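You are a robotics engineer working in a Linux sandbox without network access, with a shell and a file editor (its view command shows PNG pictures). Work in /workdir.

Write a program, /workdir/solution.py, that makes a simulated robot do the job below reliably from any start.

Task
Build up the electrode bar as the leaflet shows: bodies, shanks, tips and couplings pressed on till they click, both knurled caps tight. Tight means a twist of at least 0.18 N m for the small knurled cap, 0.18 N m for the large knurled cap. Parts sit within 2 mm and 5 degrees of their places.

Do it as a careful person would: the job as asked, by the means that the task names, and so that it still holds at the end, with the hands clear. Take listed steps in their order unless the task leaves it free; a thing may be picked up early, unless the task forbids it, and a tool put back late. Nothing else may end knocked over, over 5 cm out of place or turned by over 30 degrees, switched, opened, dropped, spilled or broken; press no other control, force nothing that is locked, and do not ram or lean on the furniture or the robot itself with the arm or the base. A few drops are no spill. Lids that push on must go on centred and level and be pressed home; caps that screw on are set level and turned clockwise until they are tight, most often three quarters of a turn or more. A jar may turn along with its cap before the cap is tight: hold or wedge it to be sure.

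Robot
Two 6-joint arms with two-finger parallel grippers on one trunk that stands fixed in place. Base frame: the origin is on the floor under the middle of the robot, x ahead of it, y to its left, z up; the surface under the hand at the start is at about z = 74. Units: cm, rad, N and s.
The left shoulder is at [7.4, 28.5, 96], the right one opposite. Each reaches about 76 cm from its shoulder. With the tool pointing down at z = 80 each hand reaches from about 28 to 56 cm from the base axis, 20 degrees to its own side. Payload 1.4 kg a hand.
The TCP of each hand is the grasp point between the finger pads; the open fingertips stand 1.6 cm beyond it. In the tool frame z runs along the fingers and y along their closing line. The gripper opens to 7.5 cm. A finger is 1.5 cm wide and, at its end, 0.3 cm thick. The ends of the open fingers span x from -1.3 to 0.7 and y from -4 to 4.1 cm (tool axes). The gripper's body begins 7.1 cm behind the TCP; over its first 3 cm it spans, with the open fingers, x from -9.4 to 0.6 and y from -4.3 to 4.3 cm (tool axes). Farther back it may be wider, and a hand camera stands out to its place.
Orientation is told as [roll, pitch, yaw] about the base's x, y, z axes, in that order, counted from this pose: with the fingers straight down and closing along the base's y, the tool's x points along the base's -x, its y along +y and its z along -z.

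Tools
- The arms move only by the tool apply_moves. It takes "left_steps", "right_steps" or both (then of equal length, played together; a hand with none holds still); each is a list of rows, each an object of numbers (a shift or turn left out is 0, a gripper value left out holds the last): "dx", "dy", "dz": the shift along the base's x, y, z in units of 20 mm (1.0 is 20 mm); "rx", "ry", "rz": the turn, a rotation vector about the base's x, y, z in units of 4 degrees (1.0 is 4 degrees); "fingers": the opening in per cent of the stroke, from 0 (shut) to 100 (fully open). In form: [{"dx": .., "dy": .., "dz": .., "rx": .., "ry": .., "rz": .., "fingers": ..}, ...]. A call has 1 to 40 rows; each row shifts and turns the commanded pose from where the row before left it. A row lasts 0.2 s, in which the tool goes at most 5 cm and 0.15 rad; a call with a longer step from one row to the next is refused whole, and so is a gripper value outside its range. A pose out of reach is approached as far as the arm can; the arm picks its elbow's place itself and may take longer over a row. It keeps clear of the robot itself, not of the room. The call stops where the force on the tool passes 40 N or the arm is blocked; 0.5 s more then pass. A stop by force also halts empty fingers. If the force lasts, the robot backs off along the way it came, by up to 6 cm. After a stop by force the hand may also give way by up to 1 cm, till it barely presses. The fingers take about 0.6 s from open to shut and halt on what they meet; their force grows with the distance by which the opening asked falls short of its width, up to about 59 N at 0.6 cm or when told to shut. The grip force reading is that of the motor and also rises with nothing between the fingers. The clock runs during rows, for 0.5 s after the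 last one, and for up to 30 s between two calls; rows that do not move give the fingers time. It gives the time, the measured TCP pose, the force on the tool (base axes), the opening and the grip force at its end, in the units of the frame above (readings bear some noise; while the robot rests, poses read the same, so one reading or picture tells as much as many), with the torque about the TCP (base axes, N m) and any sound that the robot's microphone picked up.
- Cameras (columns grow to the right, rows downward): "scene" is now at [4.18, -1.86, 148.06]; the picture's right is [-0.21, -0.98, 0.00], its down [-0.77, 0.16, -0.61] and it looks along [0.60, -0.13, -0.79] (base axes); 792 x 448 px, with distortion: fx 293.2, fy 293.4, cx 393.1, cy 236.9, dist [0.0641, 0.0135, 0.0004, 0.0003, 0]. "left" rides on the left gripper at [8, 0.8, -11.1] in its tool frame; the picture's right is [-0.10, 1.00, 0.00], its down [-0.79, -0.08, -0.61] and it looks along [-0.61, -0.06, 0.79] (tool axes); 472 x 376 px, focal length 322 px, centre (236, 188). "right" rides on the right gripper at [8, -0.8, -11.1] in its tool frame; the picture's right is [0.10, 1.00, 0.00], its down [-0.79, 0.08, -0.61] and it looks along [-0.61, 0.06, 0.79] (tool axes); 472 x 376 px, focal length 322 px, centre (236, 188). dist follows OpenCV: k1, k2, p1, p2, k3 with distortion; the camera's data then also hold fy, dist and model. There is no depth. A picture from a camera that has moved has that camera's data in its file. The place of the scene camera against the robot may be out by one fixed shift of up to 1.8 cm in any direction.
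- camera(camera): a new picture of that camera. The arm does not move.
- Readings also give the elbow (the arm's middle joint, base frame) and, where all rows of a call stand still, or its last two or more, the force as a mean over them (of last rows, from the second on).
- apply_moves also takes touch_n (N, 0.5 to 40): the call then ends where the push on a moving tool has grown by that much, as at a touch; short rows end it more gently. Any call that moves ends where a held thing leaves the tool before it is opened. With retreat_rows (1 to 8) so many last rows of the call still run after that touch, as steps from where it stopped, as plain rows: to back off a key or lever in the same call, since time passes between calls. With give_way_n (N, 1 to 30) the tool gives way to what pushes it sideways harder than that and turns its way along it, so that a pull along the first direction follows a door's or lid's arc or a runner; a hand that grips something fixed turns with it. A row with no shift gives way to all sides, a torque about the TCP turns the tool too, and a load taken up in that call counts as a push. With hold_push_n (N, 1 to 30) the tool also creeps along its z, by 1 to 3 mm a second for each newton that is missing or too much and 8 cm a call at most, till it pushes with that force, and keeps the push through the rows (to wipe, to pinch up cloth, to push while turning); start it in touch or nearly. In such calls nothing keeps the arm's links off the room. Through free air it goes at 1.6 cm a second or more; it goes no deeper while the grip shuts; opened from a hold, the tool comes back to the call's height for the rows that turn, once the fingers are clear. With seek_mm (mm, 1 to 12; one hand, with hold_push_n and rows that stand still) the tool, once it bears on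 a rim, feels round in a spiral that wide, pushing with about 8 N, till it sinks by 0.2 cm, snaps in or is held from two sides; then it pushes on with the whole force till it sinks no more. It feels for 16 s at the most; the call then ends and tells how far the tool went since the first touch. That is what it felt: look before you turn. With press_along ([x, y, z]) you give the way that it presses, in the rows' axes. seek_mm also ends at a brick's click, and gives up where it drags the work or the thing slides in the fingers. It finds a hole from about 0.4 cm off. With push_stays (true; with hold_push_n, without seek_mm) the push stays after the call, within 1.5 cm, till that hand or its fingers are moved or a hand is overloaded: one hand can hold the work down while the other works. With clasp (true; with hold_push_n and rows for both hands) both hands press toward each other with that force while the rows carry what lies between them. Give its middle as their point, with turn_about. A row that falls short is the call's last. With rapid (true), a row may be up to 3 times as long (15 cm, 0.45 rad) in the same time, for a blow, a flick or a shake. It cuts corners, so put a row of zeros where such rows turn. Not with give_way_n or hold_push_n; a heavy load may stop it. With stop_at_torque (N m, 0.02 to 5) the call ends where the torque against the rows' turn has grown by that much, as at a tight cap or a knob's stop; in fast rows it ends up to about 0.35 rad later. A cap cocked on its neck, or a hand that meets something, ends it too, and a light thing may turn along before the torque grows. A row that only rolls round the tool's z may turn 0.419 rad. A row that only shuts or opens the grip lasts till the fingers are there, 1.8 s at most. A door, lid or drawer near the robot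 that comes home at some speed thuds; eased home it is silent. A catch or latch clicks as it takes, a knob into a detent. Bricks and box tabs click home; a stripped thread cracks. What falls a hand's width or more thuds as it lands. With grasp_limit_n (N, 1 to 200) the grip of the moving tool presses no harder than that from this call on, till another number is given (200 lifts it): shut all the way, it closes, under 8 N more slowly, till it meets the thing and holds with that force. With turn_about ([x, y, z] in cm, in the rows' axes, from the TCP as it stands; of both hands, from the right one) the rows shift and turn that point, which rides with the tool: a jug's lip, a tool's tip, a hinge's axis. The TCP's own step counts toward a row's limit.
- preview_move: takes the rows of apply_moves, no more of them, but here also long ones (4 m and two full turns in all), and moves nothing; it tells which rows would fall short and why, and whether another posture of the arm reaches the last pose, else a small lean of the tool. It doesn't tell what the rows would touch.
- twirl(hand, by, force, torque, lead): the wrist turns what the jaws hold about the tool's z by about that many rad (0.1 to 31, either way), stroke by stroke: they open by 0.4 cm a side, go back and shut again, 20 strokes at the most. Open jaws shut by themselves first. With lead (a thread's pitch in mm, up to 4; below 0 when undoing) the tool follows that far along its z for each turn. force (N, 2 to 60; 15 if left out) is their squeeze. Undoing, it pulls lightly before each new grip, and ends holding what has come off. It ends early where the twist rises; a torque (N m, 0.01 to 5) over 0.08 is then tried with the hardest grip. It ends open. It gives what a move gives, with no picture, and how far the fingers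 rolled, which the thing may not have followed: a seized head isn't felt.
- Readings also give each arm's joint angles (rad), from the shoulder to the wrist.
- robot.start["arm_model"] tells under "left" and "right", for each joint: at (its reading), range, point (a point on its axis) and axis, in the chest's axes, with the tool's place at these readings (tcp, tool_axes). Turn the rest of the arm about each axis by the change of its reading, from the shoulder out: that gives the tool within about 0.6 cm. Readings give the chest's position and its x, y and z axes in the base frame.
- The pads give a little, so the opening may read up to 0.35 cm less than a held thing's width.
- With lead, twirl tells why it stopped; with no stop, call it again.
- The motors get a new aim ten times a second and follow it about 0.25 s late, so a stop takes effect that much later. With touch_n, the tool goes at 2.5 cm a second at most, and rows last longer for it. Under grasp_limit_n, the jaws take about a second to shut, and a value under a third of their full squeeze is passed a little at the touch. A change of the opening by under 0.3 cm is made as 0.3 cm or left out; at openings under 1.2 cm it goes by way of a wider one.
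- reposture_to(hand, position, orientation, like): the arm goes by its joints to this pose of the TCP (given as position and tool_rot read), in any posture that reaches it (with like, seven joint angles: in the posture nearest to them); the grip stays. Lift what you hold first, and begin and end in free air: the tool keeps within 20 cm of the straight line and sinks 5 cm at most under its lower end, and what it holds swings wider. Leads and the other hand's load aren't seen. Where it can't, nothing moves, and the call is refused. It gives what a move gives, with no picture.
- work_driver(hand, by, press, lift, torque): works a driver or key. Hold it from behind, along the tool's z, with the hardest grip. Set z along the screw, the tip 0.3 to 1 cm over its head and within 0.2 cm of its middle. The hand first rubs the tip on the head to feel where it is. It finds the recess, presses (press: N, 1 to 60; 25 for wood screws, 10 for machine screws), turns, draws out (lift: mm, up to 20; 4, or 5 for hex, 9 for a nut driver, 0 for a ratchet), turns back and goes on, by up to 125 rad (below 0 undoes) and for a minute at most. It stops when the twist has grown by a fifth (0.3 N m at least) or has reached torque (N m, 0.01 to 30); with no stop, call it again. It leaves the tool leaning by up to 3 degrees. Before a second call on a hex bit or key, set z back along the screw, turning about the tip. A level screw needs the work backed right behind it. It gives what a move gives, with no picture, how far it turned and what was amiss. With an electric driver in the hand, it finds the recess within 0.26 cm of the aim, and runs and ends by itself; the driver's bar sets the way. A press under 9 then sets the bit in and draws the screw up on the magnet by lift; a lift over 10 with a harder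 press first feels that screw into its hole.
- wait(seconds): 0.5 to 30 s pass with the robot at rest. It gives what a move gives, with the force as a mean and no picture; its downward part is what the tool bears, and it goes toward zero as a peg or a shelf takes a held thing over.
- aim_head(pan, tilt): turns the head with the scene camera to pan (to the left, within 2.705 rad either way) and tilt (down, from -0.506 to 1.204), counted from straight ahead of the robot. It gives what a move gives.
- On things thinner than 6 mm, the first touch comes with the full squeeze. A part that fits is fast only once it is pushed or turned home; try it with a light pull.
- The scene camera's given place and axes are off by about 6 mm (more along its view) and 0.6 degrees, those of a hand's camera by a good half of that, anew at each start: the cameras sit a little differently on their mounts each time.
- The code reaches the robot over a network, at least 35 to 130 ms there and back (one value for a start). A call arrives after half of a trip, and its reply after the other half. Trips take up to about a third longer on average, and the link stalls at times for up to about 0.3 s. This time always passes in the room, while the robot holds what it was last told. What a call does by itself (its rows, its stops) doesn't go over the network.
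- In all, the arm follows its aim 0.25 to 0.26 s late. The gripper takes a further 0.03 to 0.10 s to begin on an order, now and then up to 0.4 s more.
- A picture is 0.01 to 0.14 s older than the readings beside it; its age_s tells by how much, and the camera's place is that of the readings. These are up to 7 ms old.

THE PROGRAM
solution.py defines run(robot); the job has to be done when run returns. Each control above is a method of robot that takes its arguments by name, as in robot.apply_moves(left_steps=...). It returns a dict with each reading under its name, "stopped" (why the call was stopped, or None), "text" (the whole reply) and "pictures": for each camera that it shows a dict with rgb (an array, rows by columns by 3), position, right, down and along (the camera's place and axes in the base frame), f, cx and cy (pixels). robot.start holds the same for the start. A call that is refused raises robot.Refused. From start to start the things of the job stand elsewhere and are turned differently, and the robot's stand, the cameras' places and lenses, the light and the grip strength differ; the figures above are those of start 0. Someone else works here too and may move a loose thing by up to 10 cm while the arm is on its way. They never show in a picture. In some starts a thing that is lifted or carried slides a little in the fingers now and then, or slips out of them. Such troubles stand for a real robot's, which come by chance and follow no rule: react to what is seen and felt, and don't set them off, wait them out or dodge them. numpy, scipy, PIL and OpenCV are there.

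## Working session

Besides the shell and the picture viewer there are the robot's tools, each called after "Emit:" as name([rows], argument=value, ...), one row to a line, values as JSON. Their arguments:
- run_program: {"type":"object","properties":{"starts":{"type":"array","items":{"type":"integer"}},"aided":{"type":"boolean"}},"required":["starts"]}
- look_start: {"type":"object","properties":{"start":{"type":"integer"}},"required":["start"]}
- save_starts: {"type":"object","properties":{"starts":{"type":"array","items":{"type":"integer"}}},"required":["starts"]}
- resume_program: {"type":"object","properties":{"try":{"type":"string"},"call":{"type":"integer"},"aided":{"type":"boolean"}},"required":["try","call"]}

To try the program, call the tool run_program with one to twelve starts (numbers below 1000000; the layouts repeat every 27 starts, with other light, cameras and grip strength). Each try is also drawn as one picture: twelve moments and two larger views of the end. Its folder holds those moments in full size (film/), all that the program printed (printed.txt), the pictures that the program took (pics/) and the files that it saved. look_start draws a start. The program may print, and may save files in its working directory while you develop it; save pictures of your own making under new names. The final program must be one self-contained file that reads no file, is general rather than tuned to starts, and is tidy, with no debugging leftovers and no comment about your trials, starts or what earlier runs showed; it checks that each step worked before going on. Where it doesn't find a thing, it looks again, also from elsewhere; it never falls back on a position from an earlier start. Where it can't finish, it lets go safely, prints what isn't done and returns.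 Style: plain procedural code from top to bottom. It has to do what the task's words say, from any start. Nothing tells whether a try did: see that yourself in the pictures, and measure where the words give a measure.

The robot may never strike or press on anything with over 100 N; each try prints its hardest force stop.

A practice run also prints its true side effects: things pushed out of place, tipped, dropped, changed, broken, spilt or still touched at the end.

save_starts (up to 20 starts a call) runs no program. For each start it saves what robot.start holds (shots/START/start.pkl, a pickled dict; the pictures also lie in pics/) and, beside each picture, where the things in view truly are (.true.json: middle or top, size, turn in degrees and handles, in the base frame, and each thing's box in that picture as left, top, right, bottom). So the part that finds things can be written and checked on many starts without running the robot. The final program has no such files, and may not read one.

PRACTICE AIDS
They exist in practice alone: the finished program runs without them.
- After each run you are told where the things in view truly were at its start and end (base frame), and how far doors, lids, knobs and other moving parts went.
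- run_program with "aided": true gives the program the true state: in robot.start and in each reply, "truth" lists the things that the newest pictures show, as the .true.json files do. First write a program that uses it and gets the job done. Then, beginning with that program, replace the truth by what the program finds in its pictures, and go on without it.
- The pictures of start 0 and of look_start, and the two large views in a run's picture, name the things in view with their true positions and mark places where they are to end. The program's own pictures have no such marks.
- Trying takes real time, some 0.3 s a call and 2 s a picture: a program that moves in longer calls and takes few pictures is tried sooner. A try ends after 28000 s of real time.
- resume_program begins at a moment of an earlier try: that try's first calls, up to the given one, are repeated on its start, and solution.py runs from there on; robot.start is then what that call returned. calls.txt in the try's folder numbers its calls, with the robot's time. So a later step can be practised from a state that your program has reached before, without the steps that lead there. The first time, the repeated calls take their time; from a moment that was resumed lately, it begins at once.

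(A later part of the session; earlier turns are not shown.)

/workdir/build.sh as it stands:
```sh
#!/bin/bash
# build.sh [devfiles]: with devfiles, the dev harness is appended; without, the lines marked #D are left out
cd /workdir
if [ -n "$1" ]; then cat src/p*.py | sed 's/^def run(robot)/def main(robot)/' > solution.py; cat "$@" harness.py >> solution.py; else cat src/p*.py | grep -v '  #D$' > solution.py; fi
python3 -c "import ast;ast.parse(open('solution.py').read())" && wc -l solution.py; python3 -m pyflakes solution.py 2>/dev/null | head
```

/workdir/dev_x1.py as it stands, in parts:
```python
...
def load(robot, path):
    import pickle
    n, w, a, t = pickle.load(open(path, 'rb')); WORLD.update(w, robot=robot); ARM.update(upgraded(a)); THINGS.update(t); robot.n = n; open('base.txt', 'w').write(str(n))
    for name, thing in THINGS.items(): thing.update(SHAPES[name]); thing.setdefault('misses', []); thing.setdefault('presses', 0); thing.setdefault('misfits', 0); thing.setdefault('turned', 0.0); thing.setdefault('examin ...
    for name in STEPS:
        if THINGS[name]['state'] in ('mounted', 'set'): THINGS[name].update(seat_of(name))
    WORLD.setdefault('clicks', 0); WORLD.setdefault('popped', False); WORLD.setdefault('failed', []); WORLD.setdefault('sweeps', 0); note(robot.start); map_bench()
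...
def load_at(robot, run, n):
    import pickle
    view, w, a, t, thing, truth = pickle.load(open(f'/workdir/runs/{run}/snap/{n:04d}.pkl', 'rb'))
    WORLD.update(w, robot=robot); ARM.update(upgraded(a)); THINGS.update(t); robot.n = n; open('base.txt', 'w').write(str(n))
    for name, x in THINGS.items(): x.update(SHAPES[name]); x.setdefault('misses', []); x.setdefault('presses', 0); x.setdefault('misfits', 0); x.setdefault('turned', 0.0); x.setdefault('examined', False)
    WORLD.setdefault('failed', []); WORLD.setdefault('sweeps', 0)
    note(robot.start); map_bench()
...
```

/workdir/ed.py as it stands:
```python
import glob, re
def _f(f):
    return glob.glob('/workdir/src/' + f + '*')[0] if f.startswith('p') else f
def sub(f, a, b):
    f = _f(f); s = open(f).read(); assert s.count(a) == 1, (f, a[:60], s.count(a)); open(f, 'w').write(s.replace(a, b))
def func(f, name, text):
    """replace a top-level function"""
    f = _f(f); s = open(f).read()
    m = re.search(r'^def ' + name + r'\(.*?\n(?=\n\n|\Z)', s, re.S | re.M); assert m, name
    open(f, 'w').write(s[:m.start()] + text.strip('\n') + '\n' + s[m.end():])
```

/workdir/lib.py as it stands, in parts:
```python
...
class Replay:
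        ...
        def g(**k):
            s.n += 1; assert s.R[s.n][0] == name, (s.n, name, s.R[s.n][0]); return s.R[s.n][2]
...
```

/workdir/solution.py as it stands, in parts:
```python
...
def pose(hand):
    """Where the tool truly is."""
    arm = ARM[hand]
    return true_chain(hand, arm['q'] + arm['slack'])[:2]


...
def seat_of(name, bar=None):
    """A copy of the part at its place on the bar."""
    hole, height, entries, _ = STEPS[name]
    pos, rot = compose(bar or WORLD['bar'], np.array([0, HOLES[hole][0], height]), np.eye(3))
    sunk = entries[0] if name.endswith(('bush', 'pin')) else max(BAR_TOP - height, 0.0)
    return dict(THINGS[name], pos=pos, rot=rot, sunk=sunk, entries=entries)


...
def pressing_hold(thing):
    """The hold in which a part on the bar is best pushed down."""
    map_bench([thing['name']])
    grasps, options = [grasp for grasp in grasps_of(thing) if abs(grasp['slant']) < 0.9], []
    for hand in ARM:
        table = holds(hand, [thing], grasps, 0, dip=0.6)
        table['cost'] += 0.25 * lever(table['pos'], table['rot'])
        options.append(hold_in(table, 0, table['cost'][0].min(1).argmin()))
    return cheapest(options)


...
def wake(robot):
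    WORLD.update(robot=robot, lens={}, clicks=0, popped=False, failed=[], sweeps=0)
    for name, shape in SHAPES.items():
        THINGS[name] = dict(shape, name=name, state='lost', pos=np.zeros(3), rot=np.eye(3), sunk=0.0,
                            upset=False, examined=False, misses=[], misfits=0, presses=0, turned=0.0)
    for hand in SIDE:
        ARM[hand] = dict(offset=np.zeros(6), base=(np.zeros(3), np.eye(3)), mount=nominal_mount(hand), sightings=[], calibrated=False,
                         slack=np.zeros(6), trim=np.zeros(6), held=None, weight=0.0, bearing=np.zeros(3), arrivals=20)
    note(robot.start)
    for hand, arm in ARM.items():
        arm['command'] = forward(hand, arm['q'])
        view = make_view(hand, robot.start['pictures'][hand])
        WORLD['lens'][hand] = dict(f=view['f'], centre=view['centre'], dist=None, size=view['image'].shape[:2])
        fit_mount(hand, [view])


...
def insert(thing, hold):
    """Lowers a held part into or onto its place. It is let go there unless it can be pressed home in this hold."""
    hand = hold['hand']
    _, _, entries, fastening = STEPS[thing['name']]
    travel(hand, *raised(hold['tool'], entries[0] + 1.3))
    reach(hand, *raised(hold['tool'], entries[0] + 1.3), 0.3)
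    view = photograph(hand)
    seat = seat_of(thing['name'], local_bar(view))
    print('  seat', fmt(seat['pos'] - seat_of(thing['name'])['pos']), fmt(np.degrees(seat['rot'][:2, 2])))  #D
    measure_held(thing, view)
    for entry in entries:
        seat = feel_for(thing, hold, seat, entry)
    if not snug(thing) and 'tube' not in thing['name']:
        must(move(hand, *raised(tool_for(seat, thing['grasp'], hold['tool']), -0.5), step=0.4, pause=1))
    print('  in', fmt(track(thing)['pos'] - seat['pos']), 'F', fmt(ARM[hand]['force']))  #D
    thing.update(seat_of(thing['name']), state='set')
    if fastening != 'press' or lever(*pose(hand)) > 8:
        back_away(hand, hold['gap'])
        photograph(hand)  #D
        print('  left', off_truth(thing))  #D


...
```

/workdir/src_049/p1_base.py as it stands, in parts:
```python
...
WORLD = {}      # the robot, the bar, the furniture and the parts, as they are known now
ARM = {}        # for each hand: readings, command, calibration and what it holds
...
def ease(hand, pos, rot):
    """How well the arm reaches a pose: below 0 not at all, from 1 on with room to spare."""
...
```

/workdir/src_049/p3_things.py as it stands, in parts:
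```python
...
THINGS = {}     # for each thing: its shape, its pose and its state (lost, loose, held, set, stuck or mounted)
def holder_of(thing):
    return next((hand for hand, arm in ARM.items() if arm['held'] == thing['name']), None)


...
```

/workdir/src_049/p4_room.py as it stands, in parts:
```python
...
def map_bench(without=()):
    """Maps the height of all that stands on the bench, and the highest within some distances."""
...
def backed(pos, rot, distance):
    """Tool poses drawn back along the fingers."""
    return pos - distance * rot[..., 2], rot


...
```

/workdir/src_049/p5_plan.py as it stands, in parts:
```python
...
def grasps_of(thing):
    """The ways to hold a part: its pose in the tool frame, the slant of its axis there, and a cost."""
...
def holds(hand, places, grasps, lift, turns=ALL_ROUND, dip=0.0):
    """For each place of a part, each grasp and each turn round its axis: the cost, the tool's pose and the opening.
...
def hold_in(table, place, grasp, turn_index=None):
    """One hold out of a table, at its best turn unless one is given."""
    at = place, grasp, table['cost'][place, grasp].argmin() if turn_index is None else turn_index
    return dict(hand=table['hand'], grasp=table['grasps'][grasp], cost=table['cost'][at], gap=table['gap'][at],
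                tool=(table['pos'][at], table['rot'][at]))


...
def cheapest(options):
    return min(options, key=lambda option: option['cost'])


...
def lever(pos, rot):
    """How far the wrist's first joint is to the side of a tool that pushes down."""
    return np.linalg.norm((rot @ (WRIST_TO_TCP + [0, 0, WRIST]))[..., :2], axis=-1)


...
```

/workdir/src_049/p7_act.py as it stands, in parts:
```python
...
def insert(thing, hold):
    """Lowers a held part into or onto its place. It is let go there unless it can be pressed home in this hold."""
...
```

```bash
cd /workdir && cat > tmp/tip2.py <<'E'
import re,glob,sys,collections
import numpy as np
rows=[]
for f in sorted(sum((glob.glob(f'/workdir/runs/{r}_start*/out.txt') for r in sys.argv[1:]),[])):
    for sec in re.split(r'\n== ', open(f).read())[1:]:
        name=sec.split(' t ')[0]
        if not name.endswith('tip'): continue
        left=re.findall(r'left T\[(.*?) t\d+/(\d+)\]',sec)
        if len(left)<2: continue
        pl=re.findall(r'plan \S+ (\w s\S+) l\S+ c\S+ yaw\S+ -> .*?yaw(\S+)',sec)
        inn=re.findall(r'in \((.*?)\)',sec)
        over=re.findall(r'over \((.*?)\)',sec)
        print(f.split('/')[-2], name[:3], pl[0][0], 'yaw', pl[-1][1], 'in', inn[-1], '| left', left[0], left[-1][1], 'pop' if 'pop' in sec else '', over[0] if over else '')
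E
python3 tmp/tip2.py 033 037 047 048 049
```

```text
033_start0 fir r s30 yaw 30 in -0.16 -0.15 0.23 | left ('0.07 0.13 -0.46', '1') 1  
033_start13 fir l s30 yaw -30 in -0.19 0.06 0.38 | left ('0.20 0.05 -0.46', '2') 0  
033_start14 fir l s30 yaw -40 in -0.16 0.22 0.21 | left ('0.08 -0.02 -0.46', '1') 0  
033_start4 fir l s0 yaw -130 in -0.20 0.07 0.52 | left ('0.16 0.08 -0.56', '10') 0 pop 
033_start6 fir l s30 yaw 0 in -0.09 0.05 0.12 | left ('0.07 -0.04 -0.46', '1') 2 pop 
037_start19 fir l s30 yaw 0 in -0.18 0.09 0.21 | left ('0.04 -0.06 -0.48', '5') 0  0.53 0.61 0.58 0.58 0.23 0.09
037_start28 fir l s48 yaw 10 in -0.28 -0.01 0.04 | left ('0.01 -0.14 -0.47', '2') 1  0.68 0.75 0.48 0.95 0.39 0.39
037_start30 fir r s40 yaw 70 in -0.16 -0.17 0.29 | left ('-0.00 -0.27 -0.48', '2') 2  0.53 0.52 0.94 0.94 0.17 0.23
037_start42 sec l s40 yaw -50 in -0.29 0.26 0.22 | left ('-0.01 0.17 -0.47', '3') 1 pop 0.66 0.67 0.36 0.69 0.48 0.39
037_start44 fir r s30 yaw 10 in -0.17 -0.04 0.05 | left ('0.10 0.19 -0.48', '3') 1  0.44 0.52 0.88 0.78 0.33 0.30
047_start27 fir r s30 yaw 100 in -0.16 -0.25 0.28 | left ('0.01 0.23 -0.47', '1') 1  0.56 0.65 0.47 0.92 0.94 0.44
047_start31 sec l s30 yaw -40 in -0.05 0.16 0.29 | left ('0.06 0.03 -0.47', '4') 3  0.36 0.69 0.85 0.92 0.44 0.44
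047_start36 fir l s40 yaw 40 in -0.18 -0.12 0.30 | left ('-0.06 0.17 -0.50', '1') 1 pop 0.52 0.53 0.84 0.87 0.36 0.32
047_start39 sec l s48 yaw -70 in -0.16 0.26 0.19 | left ('-0.01 0.22 -0.48', '1') 0  0.59 0.54 0.70 0.63 0.85 0.28
047_start40 fir l s30 yaw 50 in -0.13 0.01 0.33 | left ('0.04 0.16 -0.48', '1') 1  0.54 0.68 0.64 0.90 0.51 0.33
047_start41 fir r s30 yaw 60 in -0.11 -0.25 0.11 | left ('0.01 -0.07 -0.48', '1') 1  0.68 0.74 0.44 0.90 0.38 0.36
047_start56 fir r s-12 yaw 140 in -0.16 -0.01 0.20 | left ('-0.08 -0.06 -0.49', '1') 1  0.39 0.66 0.43 0.75 0.90 0.31
047_start56 sec l s48 yaw -30 in -0.37 0.23 0.18 | left ('0.02 -0.06 -0.49', '1') 1  0.36 0.62 0.58 0.97 0.37 0.36
047_start61 fir l s-12 yaw -130 in -0.29 0.04 0.51 | left ('0.04 0.18 -0.47', '2') 2  0.53 0.71 0.92 0.89 0.49 0.51
047_start61 sec l s40 yaw -60 in -0.24 0.33 0.44 | left ('-0.05 0.28 -0.48', '5') 1  0.61 0.61 0.74 0.38 0.19 0.18
047_start62 fir l snan yaw 80 in -0.13 0.18 0.26 | left ('0.08 0.15 -0.47', '3') 2  0.36 0.59 0.43 0.86 0.36 0.39
048_start46 fir l s30 yaw 0 in -0.21 0.09 0.23 | left ('-0.08 -0.02 -0.48', '2') 1  0.34 0.66 0.65 0.88 0.96 0.35
048_start55 fir l s48 yaw 20 in -0.19 0.01 0.07 | left ('-0.02 -0.14 -0.47', '1') 2  0.41 0.64 0.30 0.73 0.39 0.38
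048_start57 fir r s40 yaw 150 in -0.10 -0.01 0.35 | left ('0.06 -0.31 -0.48', '0') 2 pop 0.35 0.58 0.58 0.51 0.25 0.16
048_start63 fir l s40 yaw 0 in -0.17 0.01 0.24 | left ('-0.16 0.20 -0.49', '0') 0  0.44 0.64 0.39 0.87 0.34 0.32
048_start63 sec r s-12 yaw 140 in -0.17 -0.00 0.39 | left ('-0.06 0.20 -0.49', '1') 0  0.68 0.65 0.81 0.96 0.41 0.32
048_start64 sec l s30 yaw -40 in -0.21 0.11 0.24 | left ('0.04 0.15 -0.49', '1') 1  0.50 0.65 0.77 0.70 0.44 0.44
048_start71 fir r s30 yaw 40 in -0.12 -0.08 0.04 | left ('-0.07 0.25 -0.48', '2') 1  0.52 0.60 0.94 0.94 0.46 0.40
048_start86 sec l s20 yaw -50 in -0.17 0.28 0.71 | left ('-0.17 0.08 -0.58', '11') 1 pop 0.75 0.76 0.64 0.71 0.83 0.42
049_start100 fir l s30 yaw -80 in -0.03 0.23 0.40 | left ('0.07 0.10 -0.48', '2') 2  0.70 0.67 0.57 0.84 0.49 0.40
049_start115 sec l s40 yaw -60 in -0.07 0.16 0.21 | left ('-0.14 0.11 -0.48', '2') 0  0.47 0.67 0.77 0.77 0.36 0.33
049_start81 fir r s30 yaw 0 in -0.16 0.04 0.10 | left ('0.07 0.23 -0.48', '3') 3  0.46 0.49 0.42 0.70 0.38 0.32
049_start84 fir r s48 yaw 50 in -0.15 -0.07 0.32 | left ('0.03 -0.27 -0.58', '1') 0 pop 0.58 0.69 0.51 0.95 0.39 0.29
049_start85 sec l s30 yaw -40 in -0.10 0.20 0.31 | left ('-0.03 0.05 -0.47', '2') 1  0.64 0.47 0.87 0.90 0.38 0.32
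049_start89 fir l s55 yaw -1 in -0.12 -0.01 0.25 | left ('-0.12 0.00 -0.57', '10') 6 pop 0.53 0.49 0.34 0.51 0.24 0.23
049_start90 fir l s40 yaw 30 in -0.20 0.07 0.39 | left ('0.06 0.19 -0.47', '1') 1  0.66 0.63 0.53 0.95 0.40 0.34
049_start93 sec l s40 yaw -50 in -0.09 0.20 0.39 | left ('-0.11 0.24 -0.49', '4') 1  0.66 0.67 0.81 0.50 0.32 0.32
049_start94 fir l s30 yaw -50 in 0.01 0.09 0.48 | left ('0.12 0.14 -0.48', '3') 2  0.45 0.63 0.49 0.87 0.35 0.35
049_start96 sec l s40 yaw -50 in -0.16 0.26 0.39 | left ('0.10 0.15 -0.57', '2') 2  0.70 0.66 0.51 0.92 0.42 0.34
049_start99 sec r s-12 yaw -70 in 0.01 -0.21 0.27 | left ('-0.12 -0.23 -0.48', '1') 1  0.53 0.65 0.82 0.78 0.32 0.37
```

```bash
cd /workdir && grep -n "== blue coupling" -A80 runs/049_start96/out.txt | cut -c1-200 | grep -v "^.*  end " | tail -62; grep -n "pop" -B6 -A8 runs/049_start84/out.txt runs/049_start95/out.txt | cut -c18-200
```

```text
370-  peck 1.35 (0.03 0.00) from (-0.02 -0.00 1.96) to (-0.15 0.24 0.22) F (-1.20 -0.20 9.30)
371-  in (-0.15 0.24 0.22) F (-1.20 -0.20 9.30)
372-  left T[0.01 0.15 -0.49 t0/2]
373-  over (0.47 0.57 0.59 0.91 0.70 0.39 0.34) 1.00 (-0.03 0.06 0.04) T[0.01 0.15 -0.49 t0/2] #1046
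374-  #1049 shut 1.96 err (-0.05 0.06 0.13) 0.0deg gap 1.88
375-  lever 4.3 reach 50.0
376-  press 10 (-0.60 0.10 10.1) (0.03 -0.11 0.03) moved (-0.12 0.09 -0.13)
377-  press 15 (-2.40 1.00 14.2) (-0.01 -0.16 -0.01) moved (-0.18 0.14 -0.25)
378-  press 19 (0.70 -0.30 18.5) (0.03 -0.19 0.01) moved (-0.23 0.15 -0.38)
379-   !! #1053 t=1657.2 apply_moves {} ['heard: snap', 'stopped in row 3 (left hand): the force on the tool passed its limit at 40 N (the readings are from after the stop); the commanded pose is now 
380-  press 23 (-6.80 1.90 2.20) (-0.05 0.02 -0.01) moved (-0.04 0.08 -0.60)
381-  left T[-0.09 0.15 0.01 t0/1]
382-== red coupling t 1660.4
383-  resync l 0 (0.22 0.05 0.56) (0.07 -0.68 0.25) bend 71 1059
384-  examine (35.4 10.1 75.0) fit 0.98 seen 1.00 lead 0.24 T[-0.23 0.07 -0.01 t90/90] #1062
385-  plan 5.1 l s-90 l2.5 c0.2 yaw17 -> l s-90 l2.5 c0.2 yaw60 (42.0 9.00 75.0)
386-  resync l 1 (0.05 -0.14 0.14) (0.15 0.40 -0.29) bend 84 1064
387-  take 1.00 0.99 (0.11 -0.06 -0.01) T[-0.12 0.00 -0.01 t90/90] #1066
388-  #1071 shut 1.96 err (-0.10 0.03 0.01) 0.1deg gap 1.87
389-  held 0.82 (-0.05 -0.00 -0.01) 0.5deg T[-0.14 0.03 -0.02 t89/90] #1073 
390-  plan 4.8 l sinf l0.0 c0.0 yaw17 -> l sinf l0.0 c0.1 yaw60 (42.0 9.00 75.0)
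391-  resync l 2 (-0.11 0.09 0.02) (0.11 -0.28 -0.04) bend 72 1074
392-  held 0.87 (-0.00 -0.00 0.01) -0.1deg T[-0.04 0.08 -0.02 t90/91] #1076 
393-  #1078 down err (0.01 -0.04 -0.02) 0.3deg gap 1.87
394-  examine (41.5 9.30 75.0) fit 1.00 seen 1.00 lead 0.20 T[-0.09 0.10 -0.02 t90/90] #1085
395-  plan 2.5 r s-48 l2.8 c1.2 yaw60 -> r s-48 l2.8 c1.3 yaw-90 
396-  take 0.95 0.92 (-0.08 0.17 -0.02) T[-0.17 0.27 -0.04 t92/90] #1090
397-  #1093 shut 1.96 err (0.04 0.12 0.03) 0.3deg gap 1.84
398-  held 0.91 (0.04 0.02 -0.09) 0.3deg T[-0.18 0.22 0.01 t91/90] #1095 
399-  plan 2.1 r sinf l0.0 c0.6 yaw60 -> r sinf l0.0 c2.1 yaw-89 
400-  seat (-0.05 -0.05 -0.02) (-0.07 -0.20)
401-  held 0.92 (-0.01 -0.00 0.03) 0.1deg T[0.17 -0.00 0.01 t0/1] #1100 
402-  peck 1.35 (0.55 -0.05) from (-0.05 0.05 1.86) to (-0.01 0.16 1.11) F (-0.30 -1.10 11.4)
403-  held 0.90 (0.00 -0.00 -0.01) 0.1deg T[0.05 0.14 -0.06 t2/3] #1109 
404-  peck 1.35 (-0.05 -0.05) from (0.02 0.01 1.88) to (0.04 0.09 1.09) F (-2.10 1.30 10.3)
405-  held 0.90 (0.01 0.00 -0.01) 0.1deg T[0.07 0.16 -0.01 t1/2] #1119 
406-  peck 1.35 (-0.05 -0.09) from (0.06 0.06 1.94) to (-0.17 -0.17 0.26) F (-2.00 -0.10 9.9)
407-  in (-0.17 -0.17 0.26) F (-2.00 -0.10 9.9)
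408-  left T[0.04 0.25 -0.49 t0/2]
409-  over (0.52 0.55 0.59 0.81 0.38 0.28 0.28) 1.00 (0.02 -0.04 0.01) T[0.04 0.25 -0.49 t0/2] #1132
410-  #1136 shut 1.96 err (0.00 0.02 -0.18) 0.4deg gap 1.86
411-  lever 0.3 reach 49.3
412-  press 10 (2.20 0.90 11.1) (0.05 -0.06 -0.04) moved (-0.08 -0.03 -0.11)
413-  press 15 (1.60 0.90 14.1) (0.13 -0.06 0.00) moved (-0.14 -0.05 -0.20)
414-  press 19 (-1.30 -0.80 17.0) (0.19 -0.16 -0.02) moved (-0.21 -0.02 -0.27)
415-  press 23 (-0.10 0.30 20.6) (0.22 -0.11 -0.01) moved (-0.27 -0.02 -0.35)
416-  press 27 (-1.40 -0.90 24.6) (0.26 -0.20 -0.02) moved (-0.48 -0.09 -0.60)
417-  press 30 (0.60 0.90 26.8) (0.33 -0.38 -0.06) moved (-0.54 -0.12 -0.82)
418-   !! #1143 t=1791.7 apply_moves {} ['stopped in row 5 (right hand): the arm was blocked; the commanded pose is now the measured one']
419-  press 33 (12.2 4.60 5.10) (0.21 -0.15 0.03) moved (-0.06 0.05 -0.31)
420-  left T[0.14 0.15 -0.19 t0/2]
421-  TROUBLE the red coupling didn't click 1147
422-  over (0.45 0.52 0.87 0.47 0.39 0.33 0.27) 1.00 (0.05 0.03 0.03) T[0.14 0.15 -0.19 t0/2] #1148
423-  resync r 0 (-0.29 -0.16 0.18) (-0.29 0.41 -0.01) bend 27 1149
424-  over (0.62 0.73 0.93 0.46 0.49 0.41 0.47) 1.00 (0.06 0.07 0.03) T[0.14 0.15 -0.19 t0/2] #1152
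425-  #1155 shut 1.96 err (-0.02 0.18 -0.02) 0.5deg gap 1.84
426-  lever 0.2 reach 49.6
427-   !! #1156 t=1807.5 apply_moves {} ['heard: snap']
428-  press 10 (2.10 0.10 9.00) (0.06 0.04 0.01) moved (-0.16 -0.06 -0.22)
429-  press 15 (-2.40 -0.50 13.7) (0.19 -0.17 0.01) moved (-0.16 -0.04 -0.38)
430-  press 19 (-2.60 -1.10 16.2) (0.25 -0.16 -0.02) moved (-0.21 -0.06 -0.43)
431-  press 23 (1.30 0.70 23.2) (0.36 -0.08 0.07) moved (-0.38 0.07 -0.52)
out.txt-309-  seat (0.00 0.00 0.00) (0.00 0.00)
out.txt-310-  held 0.90 (-0.05 0.02 0.09) 0.0deg T[0.03 -0.09 0.05 t0/1] #852 
out.txt-311-  peck 0.98 (-0.46 0.38) from (0.07 0.08 1.71) to (0.16 0.11 0.86) F (1.00 1.00 8.40)
out.txt-312-  held 0.84 (-0.02 0.00 0.04) 0.2deg T[0.06 -0.03 0.08 t0/0] #863 
out.txt-313-  peck 0.98 (0.00 0.00) from (0.06 0.03 1.56) to (-0.15 -0.07 0.32) F (0.60 1.30 8.00)
out.txt-314-  in (-0.15 -0.07 0.32) F (0.60 1.30 8.00)
out.txt:315:   !! #868 t=1416.0 apply_moves {} ['heard: pop']
out.txt-316-   !! #869 t=1417.0 apply_moves {} ['heard: snap']
out.txt-317-  left T[0.03 -0.27 -0.58 t0/1]
out.txt-318-  over (0.58 0.69 0.51 0.95 0.39 0.29) 1.00 (0.02 0.09 0.00) T[0.03 -0.27 -0.58 t0/1] #875
out.txt-319-  #881 shut 1.94 err (-0.11 0.08 -0.09) 0.3deg gap 1.89
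out.txt-320-  lever 4.1 reach 52.2
out.txt-321-  press 10 (1.60 -1.20 8.70) (0.12 0.03 0.00) moved (-0.05 0.03 -0.40)
out.txt-322-  press 15 (-0.70 1.40 12.4) (0.11 0.04 -0.01) moved (-0.12 0.09 -0.66)
out.txt-323-   !! #884 t=1444.0 apply_moves {} ['heard: snap']

out.txt-347-  press 10 (-0.40 0.20 8.70) (-0.02 0.01 -0.02) moved (-0.09 0.09 -0.31)
out.txt-348-  press 15 (-3.10 1.60 14.2) (-0.10 0.01 -0.02) moved (-0.15 0.15 -0.48)
out.txt-349-  press 19 (1.60 -1.90 17.2) (0.01 0.02 0.05) moved (-0.21 0.19 -0.68)
out.txt-350-  press 23 (1.70 0.30 20.2) (-0.54 -0.18 -0.03) moved (-0.39 0.26 -1.00)
out.txt-351-   !! #909 t=1508.6 apply_moves {} ['heard: snap']
out.txt-352-  press 27 (-3.80 3.50 23.9) (-0.90 -0.46 -0.19) moved (-0.59 0.16 -1.31)
out.txt:353:   !! #910 t=1512.0 apply_moves {} ['heard: pop']
out.txt-354-   !! #911 t=1512.9 apply_moves {} ['heard: snap']
out.txt-355-  left T[0.00 -0.04 0.00 t0/2]
out.txt-356-== red coupling t 1514.4
out.txt-357-  examine (61.6 5.25 75.0) fit 0.94 seen 1.00 lead 0.15 T[0.17 0.05 -0.02 t90/90] #918
out.txt-358-  plan 9.3 l s-90 l2.0 c3.2 yaw62 -> l s-90 l2.0 c1.0 yaw-0 (42.0 9.00 75.0)
out.txt-359-  take 0.98 0.84 (-0.14 -0.10 0.09) T[0.02 -0.04 0.06 t89/90] #922
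out.txt-360-  #925 shut 1.96 err (-0.07 0.01 -0.03) 0.3deg gap 1.87
out.txt-361-  held 0.84 (-0.06 -0.00 0.04) -0.7deg T[0.06 -0.06 0.02 t90/90] #927 
```

```bash
cd /workdir && cat tmp/ph.py; cat > tmp/ph2.py <<'E'
import sys; sys.path.insert(0,'/workdir')
from lib import *
import re
for path in sorted(sum((glob.glob(f'/workdir/runs/{r}_start*/state_*tip_set.pkl') for r in sys.argv[1:]),[])):
    n, w, a, t = pickle.load(open(path,'rb')); WORLD.clear(); WORLD.update(w); ARM.update(a); THINGS.update(t)
    name=path.split('state_')[1][:-8].replace('_',' '); thing=THINGS[name]
    if holder_of(thing): continue
    A=WORLD['aim'][2][:,1]
    map_bench([name])
    grasps=[g for g in grasps_of(thing) if abs(g['slant'])<0.9]
    tabs=[holds(h,[thing],grasps,0,dip=0.6) for h in ARM]
    out=[]
    for wgt in (0,3,6):
        opts=[]
        for tb in tabs:
            tb=dict(tb); tb['cost']=tb['cost']+0.25*lever(tb['pos'],tb['rot'])+wgt*np.abs(tb['rot'][...,1]@A)**2
            opts.append(hold_in(tb,0,tb['cost'][0].min(1).argmin()))
        h=cheapest(opts); c=abs(h['tool'][1][:,1]@A)
        out.append('%s cos %.2f c %.1f e %.2f lev %.1f s%.0f'%(h['hand'][0],c,h['cost']-wgt*c*c,min(ease(h['hand'],*h['tool']),ease(h['hand'],*backed(*h['tool'],3.5))),lever(*h['tool']),np.degrees(h['grasp']['slant'])))
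    print(path.split('/')[-2],name[:3],' | '.join(out))
E
python3 tmp/ph2.py 048 049
```

```text
import sys; sys.path.insert(0,'/workdir')
from lib import *
for d in sorted(sum([glob.glob(f'/workdir/runs/{r}_start*') for r in sys.argv[1:]],[])):
    run=os.path.basename(d)
    if not os.path.isdir(d): continue
    line=[]
    for name,st in STEPS.items():
        f=f"{d}/state_{name.replace(' ','_')}.pkl"
        if not st[3] or not os.path.exists(f): continue
        n,w,a,t=pickle.load(open(f,'rb')); WORLD.update(w,failed=[]); ARM.update(a); THINGS.update(t)
        th=THINGS[name]
        h=pressing_hold(th) if st[3]=='press' else turning_hold(th)[0]
        b=readings_for(h['hand'],*h['tool'])[2]-.24; bb=readings_for(h['hand'],*backed(*h['tool'],3.5))[2]-.24
        line.append('%s%.1f/%d/%.2f/L%.0f'%(h['hand'][0],h['cost'],np.degrees(h['grasp']['slant']),bb,lever(*h['tool'])))
    print(run[4:],fmt(WORLD['bar'][0][:2]),' '.join(line))
048_start46 fir l cos 0.87 c 0.5 e 1.16 lev 0.1 s10 | l cos 0.00 c 1.2 e 1.14 lev 0.1 s10 | l cos 0.00 c 1.2 e 1.14 lev 0.1 s10
048_start55 fir r cos 0.94 c 1.8 e 1.41 lev 4.1 s20 | l cos 0.17 c 1.9 e 0.96 lev 4.1 s20 | l cos 0.17 c 1.9 e 0.96 lev 4.1 s20
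048_start57 fir r cos 0.34 c 1.9 e 1.30 lev 4.1 s20 | r cos 0.34 c 1.9 e 1.30 lev 4.1 s20 | r cos 0.00 c 2.3 e 1.17 lev 4.1 s20
048_start63 fir l cos 1.00 c 1.8 e 1.53 lev 4.1 s20 | l cos 0.17 c 2.3 e 0.84 lev 4.1 s20 | l cos 0.17 c 2.3 e 0.84 lev 4.1 s20
048_start63 sec r cos 0.77 c 1.8 e 1.14 lev 4.1 s20 | r cos 0.17 c 1.9 e 1.12 lev 4.1 s20 | r cos 0.17 c 1.9 e 1.12 lev 4.1 s20
048_start64 sec r cos 0.50 c 0.5 e 1.72 lev 0.1 s10 | r cos 0.00 c 0.6 e 1.71 lev 0.1 s10 | r cos 0.00 c 0.6 e 1.71 lev 0.1 s10
048_start71 fir l cos 0.34 c 0.8 e 0.52 lev 0.1 s10 | l cos 0.34 c 0.8 e 0.52 lev 0.1 s10 | l cos 0.34 c 0.8 e 0.52 lev 0.1 s10
048_start86 sec r cos 0.87 c 1.8 e 0.85 lev 4.1 s20 | l cos 0.17 c 1.9 e 0.41 lev 4.4 s0 | l cos 0.17 c 1.9 e 0.41 lev 4.4 s0
049_start100 fir l cos 0.87 c 0.5 e 0.91 lev 0.1 s10 | l cos 0.50 c 0.8 e 1.14 lev 0.1 s10 | l cos 0.34 c 1.2 e 1.18 lev 0.1 s10
049_start115 sec r cos 0.17 c 1.9 e 1.30 lev 4.1 s20 | r cos 0.17 c 1.9 e 1.30 lev 4.1 s20 | r cos 0.17 c 1.9 e 1.30 lev 4.1 s20
049_start81 fir r cos 0.77 c 0.8 e 0.51 lev 0.1 s10 | r cos 0.00 c 1.0 e 0.37 lev 0.1 s10 | r cos 0.00 c 1.0 e 0.37 lev 0.1 s10
049_start84 fir l cos 0.17 c 1.8 e 1.47 lev 4.1 s20 | l cos 0.17 c 1.8 e 1.47 lev 4.1 s20 | l cos 0.17 c 1.8 e 1.47 lev 4.1 s20
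049_start85 sec r cos 0.34 c 0.5 e 1.50 lev 0.1 s10 | r cos 0.34 c 0.5 e 1.50 lev 0.1 s10 | r cos 0.00 c 1.2 e 1.48 lev 0.1 s10
049_start89 fir l cos 0.77 c 2.1 e 0.63 lev 4.1 s20 | l cos 0.17 c 3.4 e 0.96 lev 8.3 s30 | l cos 0.17 c 3.4 e 0.96 lev 8.3 s30
049_start90 fir l cos 0.00 c 1.8 e 1.24 lev 4.1 s20 | l cos 0.00 c 1.8 e 1.24 lev 4.1 s20 | l cos 0.00 c 1.8 e 1.24 lev 4.1 s20
049_start93 sec r cos 0.17 c 0.5 e 1.95 lev 0.1 s10 | r cos 0.17 c 0.5 e 1.95 lev 0.1 s10 | r cos 0.17 c 0.5 e 1.95 lev 0.1 s10
049_start94 fir l cos 0.64 c 0.5 e 1.03 lev 0.1 s10 | l cos 0.17 c 0.5 e 0.96 lev 0.1 s10 | l cos 0.17 c 0.5 e 0.96 lev 0.1 s10
049_start96 sec r cos 0.64 c 1.9 e 1.24 lev 4.1 s20 | r cos 0.00 c 2.3 e 1.28 lev 4.1 s20 | r cos 0.00 c 2.3 e 1.28 lev 4.1 s20
049_start99 sec r cos 0.17 c 0.5 e 0.80 lev 0.1 s10 | r cos 0.17 c 0.5 e 0.80 lev 0.1 s10 | r cos 0.17 c 0.5 e 0.80 lev 0.1 s10
```

```bash
cd /workdir && python3 - <<'E'
from ed import *
sub('p5', '''    """The hold in which a part on the bar is best pushed down."""''', '''    """The hold in which a part on the bar is best pushed down. A tip is taken crosswise to its last hold, which rights it."""''')
sub('p5', """        table['cost'] += 0.25 * lever(table['pos'], table['rot'])
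""", """        table['cost'] += 0.25 * lever(table['pos'], table['rot'])
        table['cost'] += 3 * ('tip' in thing['name']) * (table['rot'][..., 1] @ thing['closing']) ** 2
""")
sub('p6', """        THINGS[name] = dict(shape, name=name, state='lost', pos=np.zeros(3), rot=np.eye(3), sunk=0.0,
""", """        THINGS[name] = dict(shape, name=name, state='lost', pos=np.zeros(3), rot=np.eye(3), sunk=0.0, closing=np.zeros(3),
""")
sub('p7', """    thing.update(seat_of(thing['name']), state='set')
    if fastening""", """    thing.update(seat_of(thing['name']), state='set', closing=pose(hand)[1][:, 1])
    if fastening""")
E
sed -i "s/thing.setdefault('examined', False)/thing.setdefault('examined', False); thing.setdefault('closing', np.zeros(3))/; s/x.setdefault('examined', False)/x.setdefault('examined', False); x.setdefault('closing', np.zeros(3))/" dev_x1.py
./build.sh; awk 'length>130 {print FILENAME": "FNR": "length}' solution.py | wc -l; for f in src/p*.py; do awk -v f=$f 'length>130 && !/  #D$/ {print f":"FNR": "$0}' $f; done
```

```text
2275 solution.py
38
src/p2_cam.py:364:             terms.append((mount, information, seen - np.r_[arm['mount'][0] - nominal[0], turn_vector(arm['mount'][1] @ nominal[1].T)]))
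src/p3_things.py:49:     return turned_shape(colour, drum(0, 1.35, 0.5), sleeve, drum(3.55, 3.98, 0.51), [(3.98, 0.5), (4.03, 0.55), (4.64, 0.55), (4.74, 0.45)])
src/p3_things.py:146:         thin = cv2.morphologyEx(light.astype(np.float32), cv2.MORPH_BLACKHAT, cv2.getStructuringElement(cv2.MORPH_ELLIPSE, (17, 17)))
src/p3_things.py:149:         on_dark = grown(paint(np.zeros(u.shape, np.uint8), view, bar_pieces() + pieces_of(holder) * (holder['state'] != 'lost')), 3)
src/p3_things.py:168:     return np.any([hidden_by_box((points - pos) @ rot, (eye - pos) @ rot, low, high) for pos, rot, low, high in block_boxes()], axis=0)
src/p3_things.py:173:     return TABLE + max(np.all(np.abs((point - pos) @ rot)[:2] < high[:2]) * (high - low)[2] for pos, rot, low, high in block_boxes())
src/p3_things.py:185:             same = known['colour'] in (thing['colour'], 'white' if thing['colour'] in ('dark', 'beige') else '') or known['name'] == 'leaflet'
src/p3_things.py:219:         mask = alike | parts | blocks * bool(thing['colour'] not in ('ceramic', 'beige') and middle_of(thing)[2] < TABLE + HOLDER_TOP)
src/p3_things.py:230:         step, information, fit = robust_step(slopes / scale, shifts / scale, strengths, reach / 0.08, prior, change_of(start, thing))
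src/p3_things.py:290:         if 0.03 < area / thing['extent'] ** 2 < 8 and in_reach(place, 90 if 'half' in thing else 74) and ground in (TABLE, ground_under(place)):
src/p3_things.py:315:                 cv2.fillConvexPoly(stencil, cv2.convexHull(np.rint(32 * (cast[:, :2] / cell + half) + 12).astype(np.int32)), 255, shift=3)
src/p3_things.py:318:             score = score + (0.9 * cv2.dilate(cover, np.ones((3, 3))) + 0.1 * cover) * cell ** 2 * down / np.linalg.norm(view['pos'] - seed) / len(maps)
src/p3_things.py:321:         options.append(dict(guess, merit=score[row, column], fit=None, pos=guess['pos'] + cell * np.array([column - shift, row - shift, 0])))
src/p3_things.py:324:         alike = [np.linalg.norm(middle_of(option) - middle_of(other)) < 1.5 and abs(option['rot'][:, 2] @ other['rot'][:, 2]) > 0.8 for other in best]
src/p3_things.py:362:     areas = [(WORLD['bar'], PLATE_HALF)] + [((THINGS[name]['pos'], THINGS[name]['rot']), THINGS[name]['half'][:2]) for name in HOLDERS]
src/p3_things.py:375:     if abs(thing['rot'][2, 2]) < 0.5 and thing['colour'] in ('copper', 'ceramic', 'red', 'blue') or thing['upset'] and 'cap' in thing['name']:
src/p4_room.py:75:     distance[near] = np.hypot(np.maximum(above, 0), np.r_[0, MAP_RINGS[1:] + MAP_RINGS[:-1]] / 2).min(1) + 0.3 * np.minimum(above[:, 0], 0)
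src/p4_room.py:98:     planes = [np.unique(ConvexHull(piece).equations.round(4), axis=0).astype(np.float32) for piece in hand_pieces(other_gap, True)]
src/p4_room.py:150:     options = [pos + shift for shift in (6 * UP, -6 * rot[:, 2], 6 * UP + 5 * inward, 12 * UP + 4 * inward, 10 * UP + 12 * inward)]
src/p4_room.py:179:     for way in sorted(ways, key=lambda way: sum(1 + 3 * (station is home[0]) + 3 * (ease(hand, *station) < 0.2) for station in way)):
src/p4_room.py:183:         best = max(best, ((room - needed).min(), way, (room - np.minimum(needed, 0.4 * needed)).min()), key=lambda option: option[0])
src/p4_room.py:190:     must(play(hand, [step for a, b in zip(angles, angles[1:]) for step in jointwise(hand, a, b)] + [command_for(hand, angles[-1])]))
src/p4_room.py:201:     yaw, lean, roll, ray = (a.ravel() for a in np.meshgrid(np.arange(-160, 161, 16), np.arange(-24, 49, 12), (-15, 0, 15), (0.25, 0.45)))
src/p4_room.py:218:         cost += 0.5 * np.exp(-(np.linalg.norm(rot[:, :, 1] - view['tools'][view['name']][1][:, 1], axis=1) / 0.7) ** 2) if view['name'] == hand else 0
src/p5_plan.py:59:     frames = np.array([place['rot'] if place['rot'][2, 2] > 0.9 else axis_frame(place['rot'][:, 2]) for place in places])[:, None, None] @ about(2, turns)
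src/p5_plan.py:65:     spare_reach = np.min([ease(hand, p, r), ease(hand, p + lift * UP, r) + 0.1, ease(hand, *backed(p, r, BACK_OFF)) + 0.1], axis=0)
src/p5_plan.py:105:     room = np.min([hand_room(pos, rot, width + 0.8)[0], *hand_room(*backed(pos, rot, 2), width + 0.8), STROKE - 0.8 - width], axis=0)
src/p5_plan.py:112:     """The same for shut fingers that go along a part's axis. They should be square to it, and not lead with their slanted backs."""
src/p5_plan.py:136:         cost += 2 * np.maximum(1 - spare_reach, 0) ** 2 + 30 * np.maximum(0.35 - spare_reach, 0) + 20 * np.maximum(0.6 - depth, 0) ** 2
src/p5_plan.py:140:         tries = np.vstack([tries[order], np.clip(CHANCE.normal(np.tile(tries[order], (25, 1)), scatter * (high - low)), low, high)])
src/p5_plan.py:166:     return dict(hold, shift=shift, cost=1 + hold['cost'] / 2 + rough_hold(dict(thing, pos=thing['pos'] + abs(distance) * along))['cost'])
src/p5_plan.py:175:     costs = 0.2 * np.maximum(5 - inside, 0) + 0.25 * np.maximum(4 - room, 0) + 0.008 * np.linalg.norm(grid - middle_of(thing)[:2], axis=1)
src/p5_plan.py:241:         scores = [np.where(slants == slant, cost + np.minimum(resting, 20), np.inf) for cost in (*pick_cost, *final_cost) for slant in set(slants)]
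src/p6_look.py:11:         ARM[hand] = dict(offset=np.zeros(6), base=(np.zeros(3), np.eye(3)), mount=nominal_mount(hand), sightings=[], calibrated=False,
src/p7_act.py:57:             other = fitted(dict(thing, pos=pads + swing @ (thing['pos'] + slip * thing['rot'][:, 2] - pads), rot=swing @ thing['rot']))
src/p7_act.py:76:         options.append(dict(found, merit=found['rough'] + found['fit'] - 0.35 * np.sum(change_of(thing, found)[:3] ** 2 * [1, 1, 2])))
src/p7_act.py:229:     """Pushes straight down with about this force, at a pose in which the held part is stopped. The command may go so far beyond it."""
src/p7_act.py:240:     """Lowers a held part from just over a rim. Gives where it lands and how high over its seat. A snug one needs a push to start."""
```

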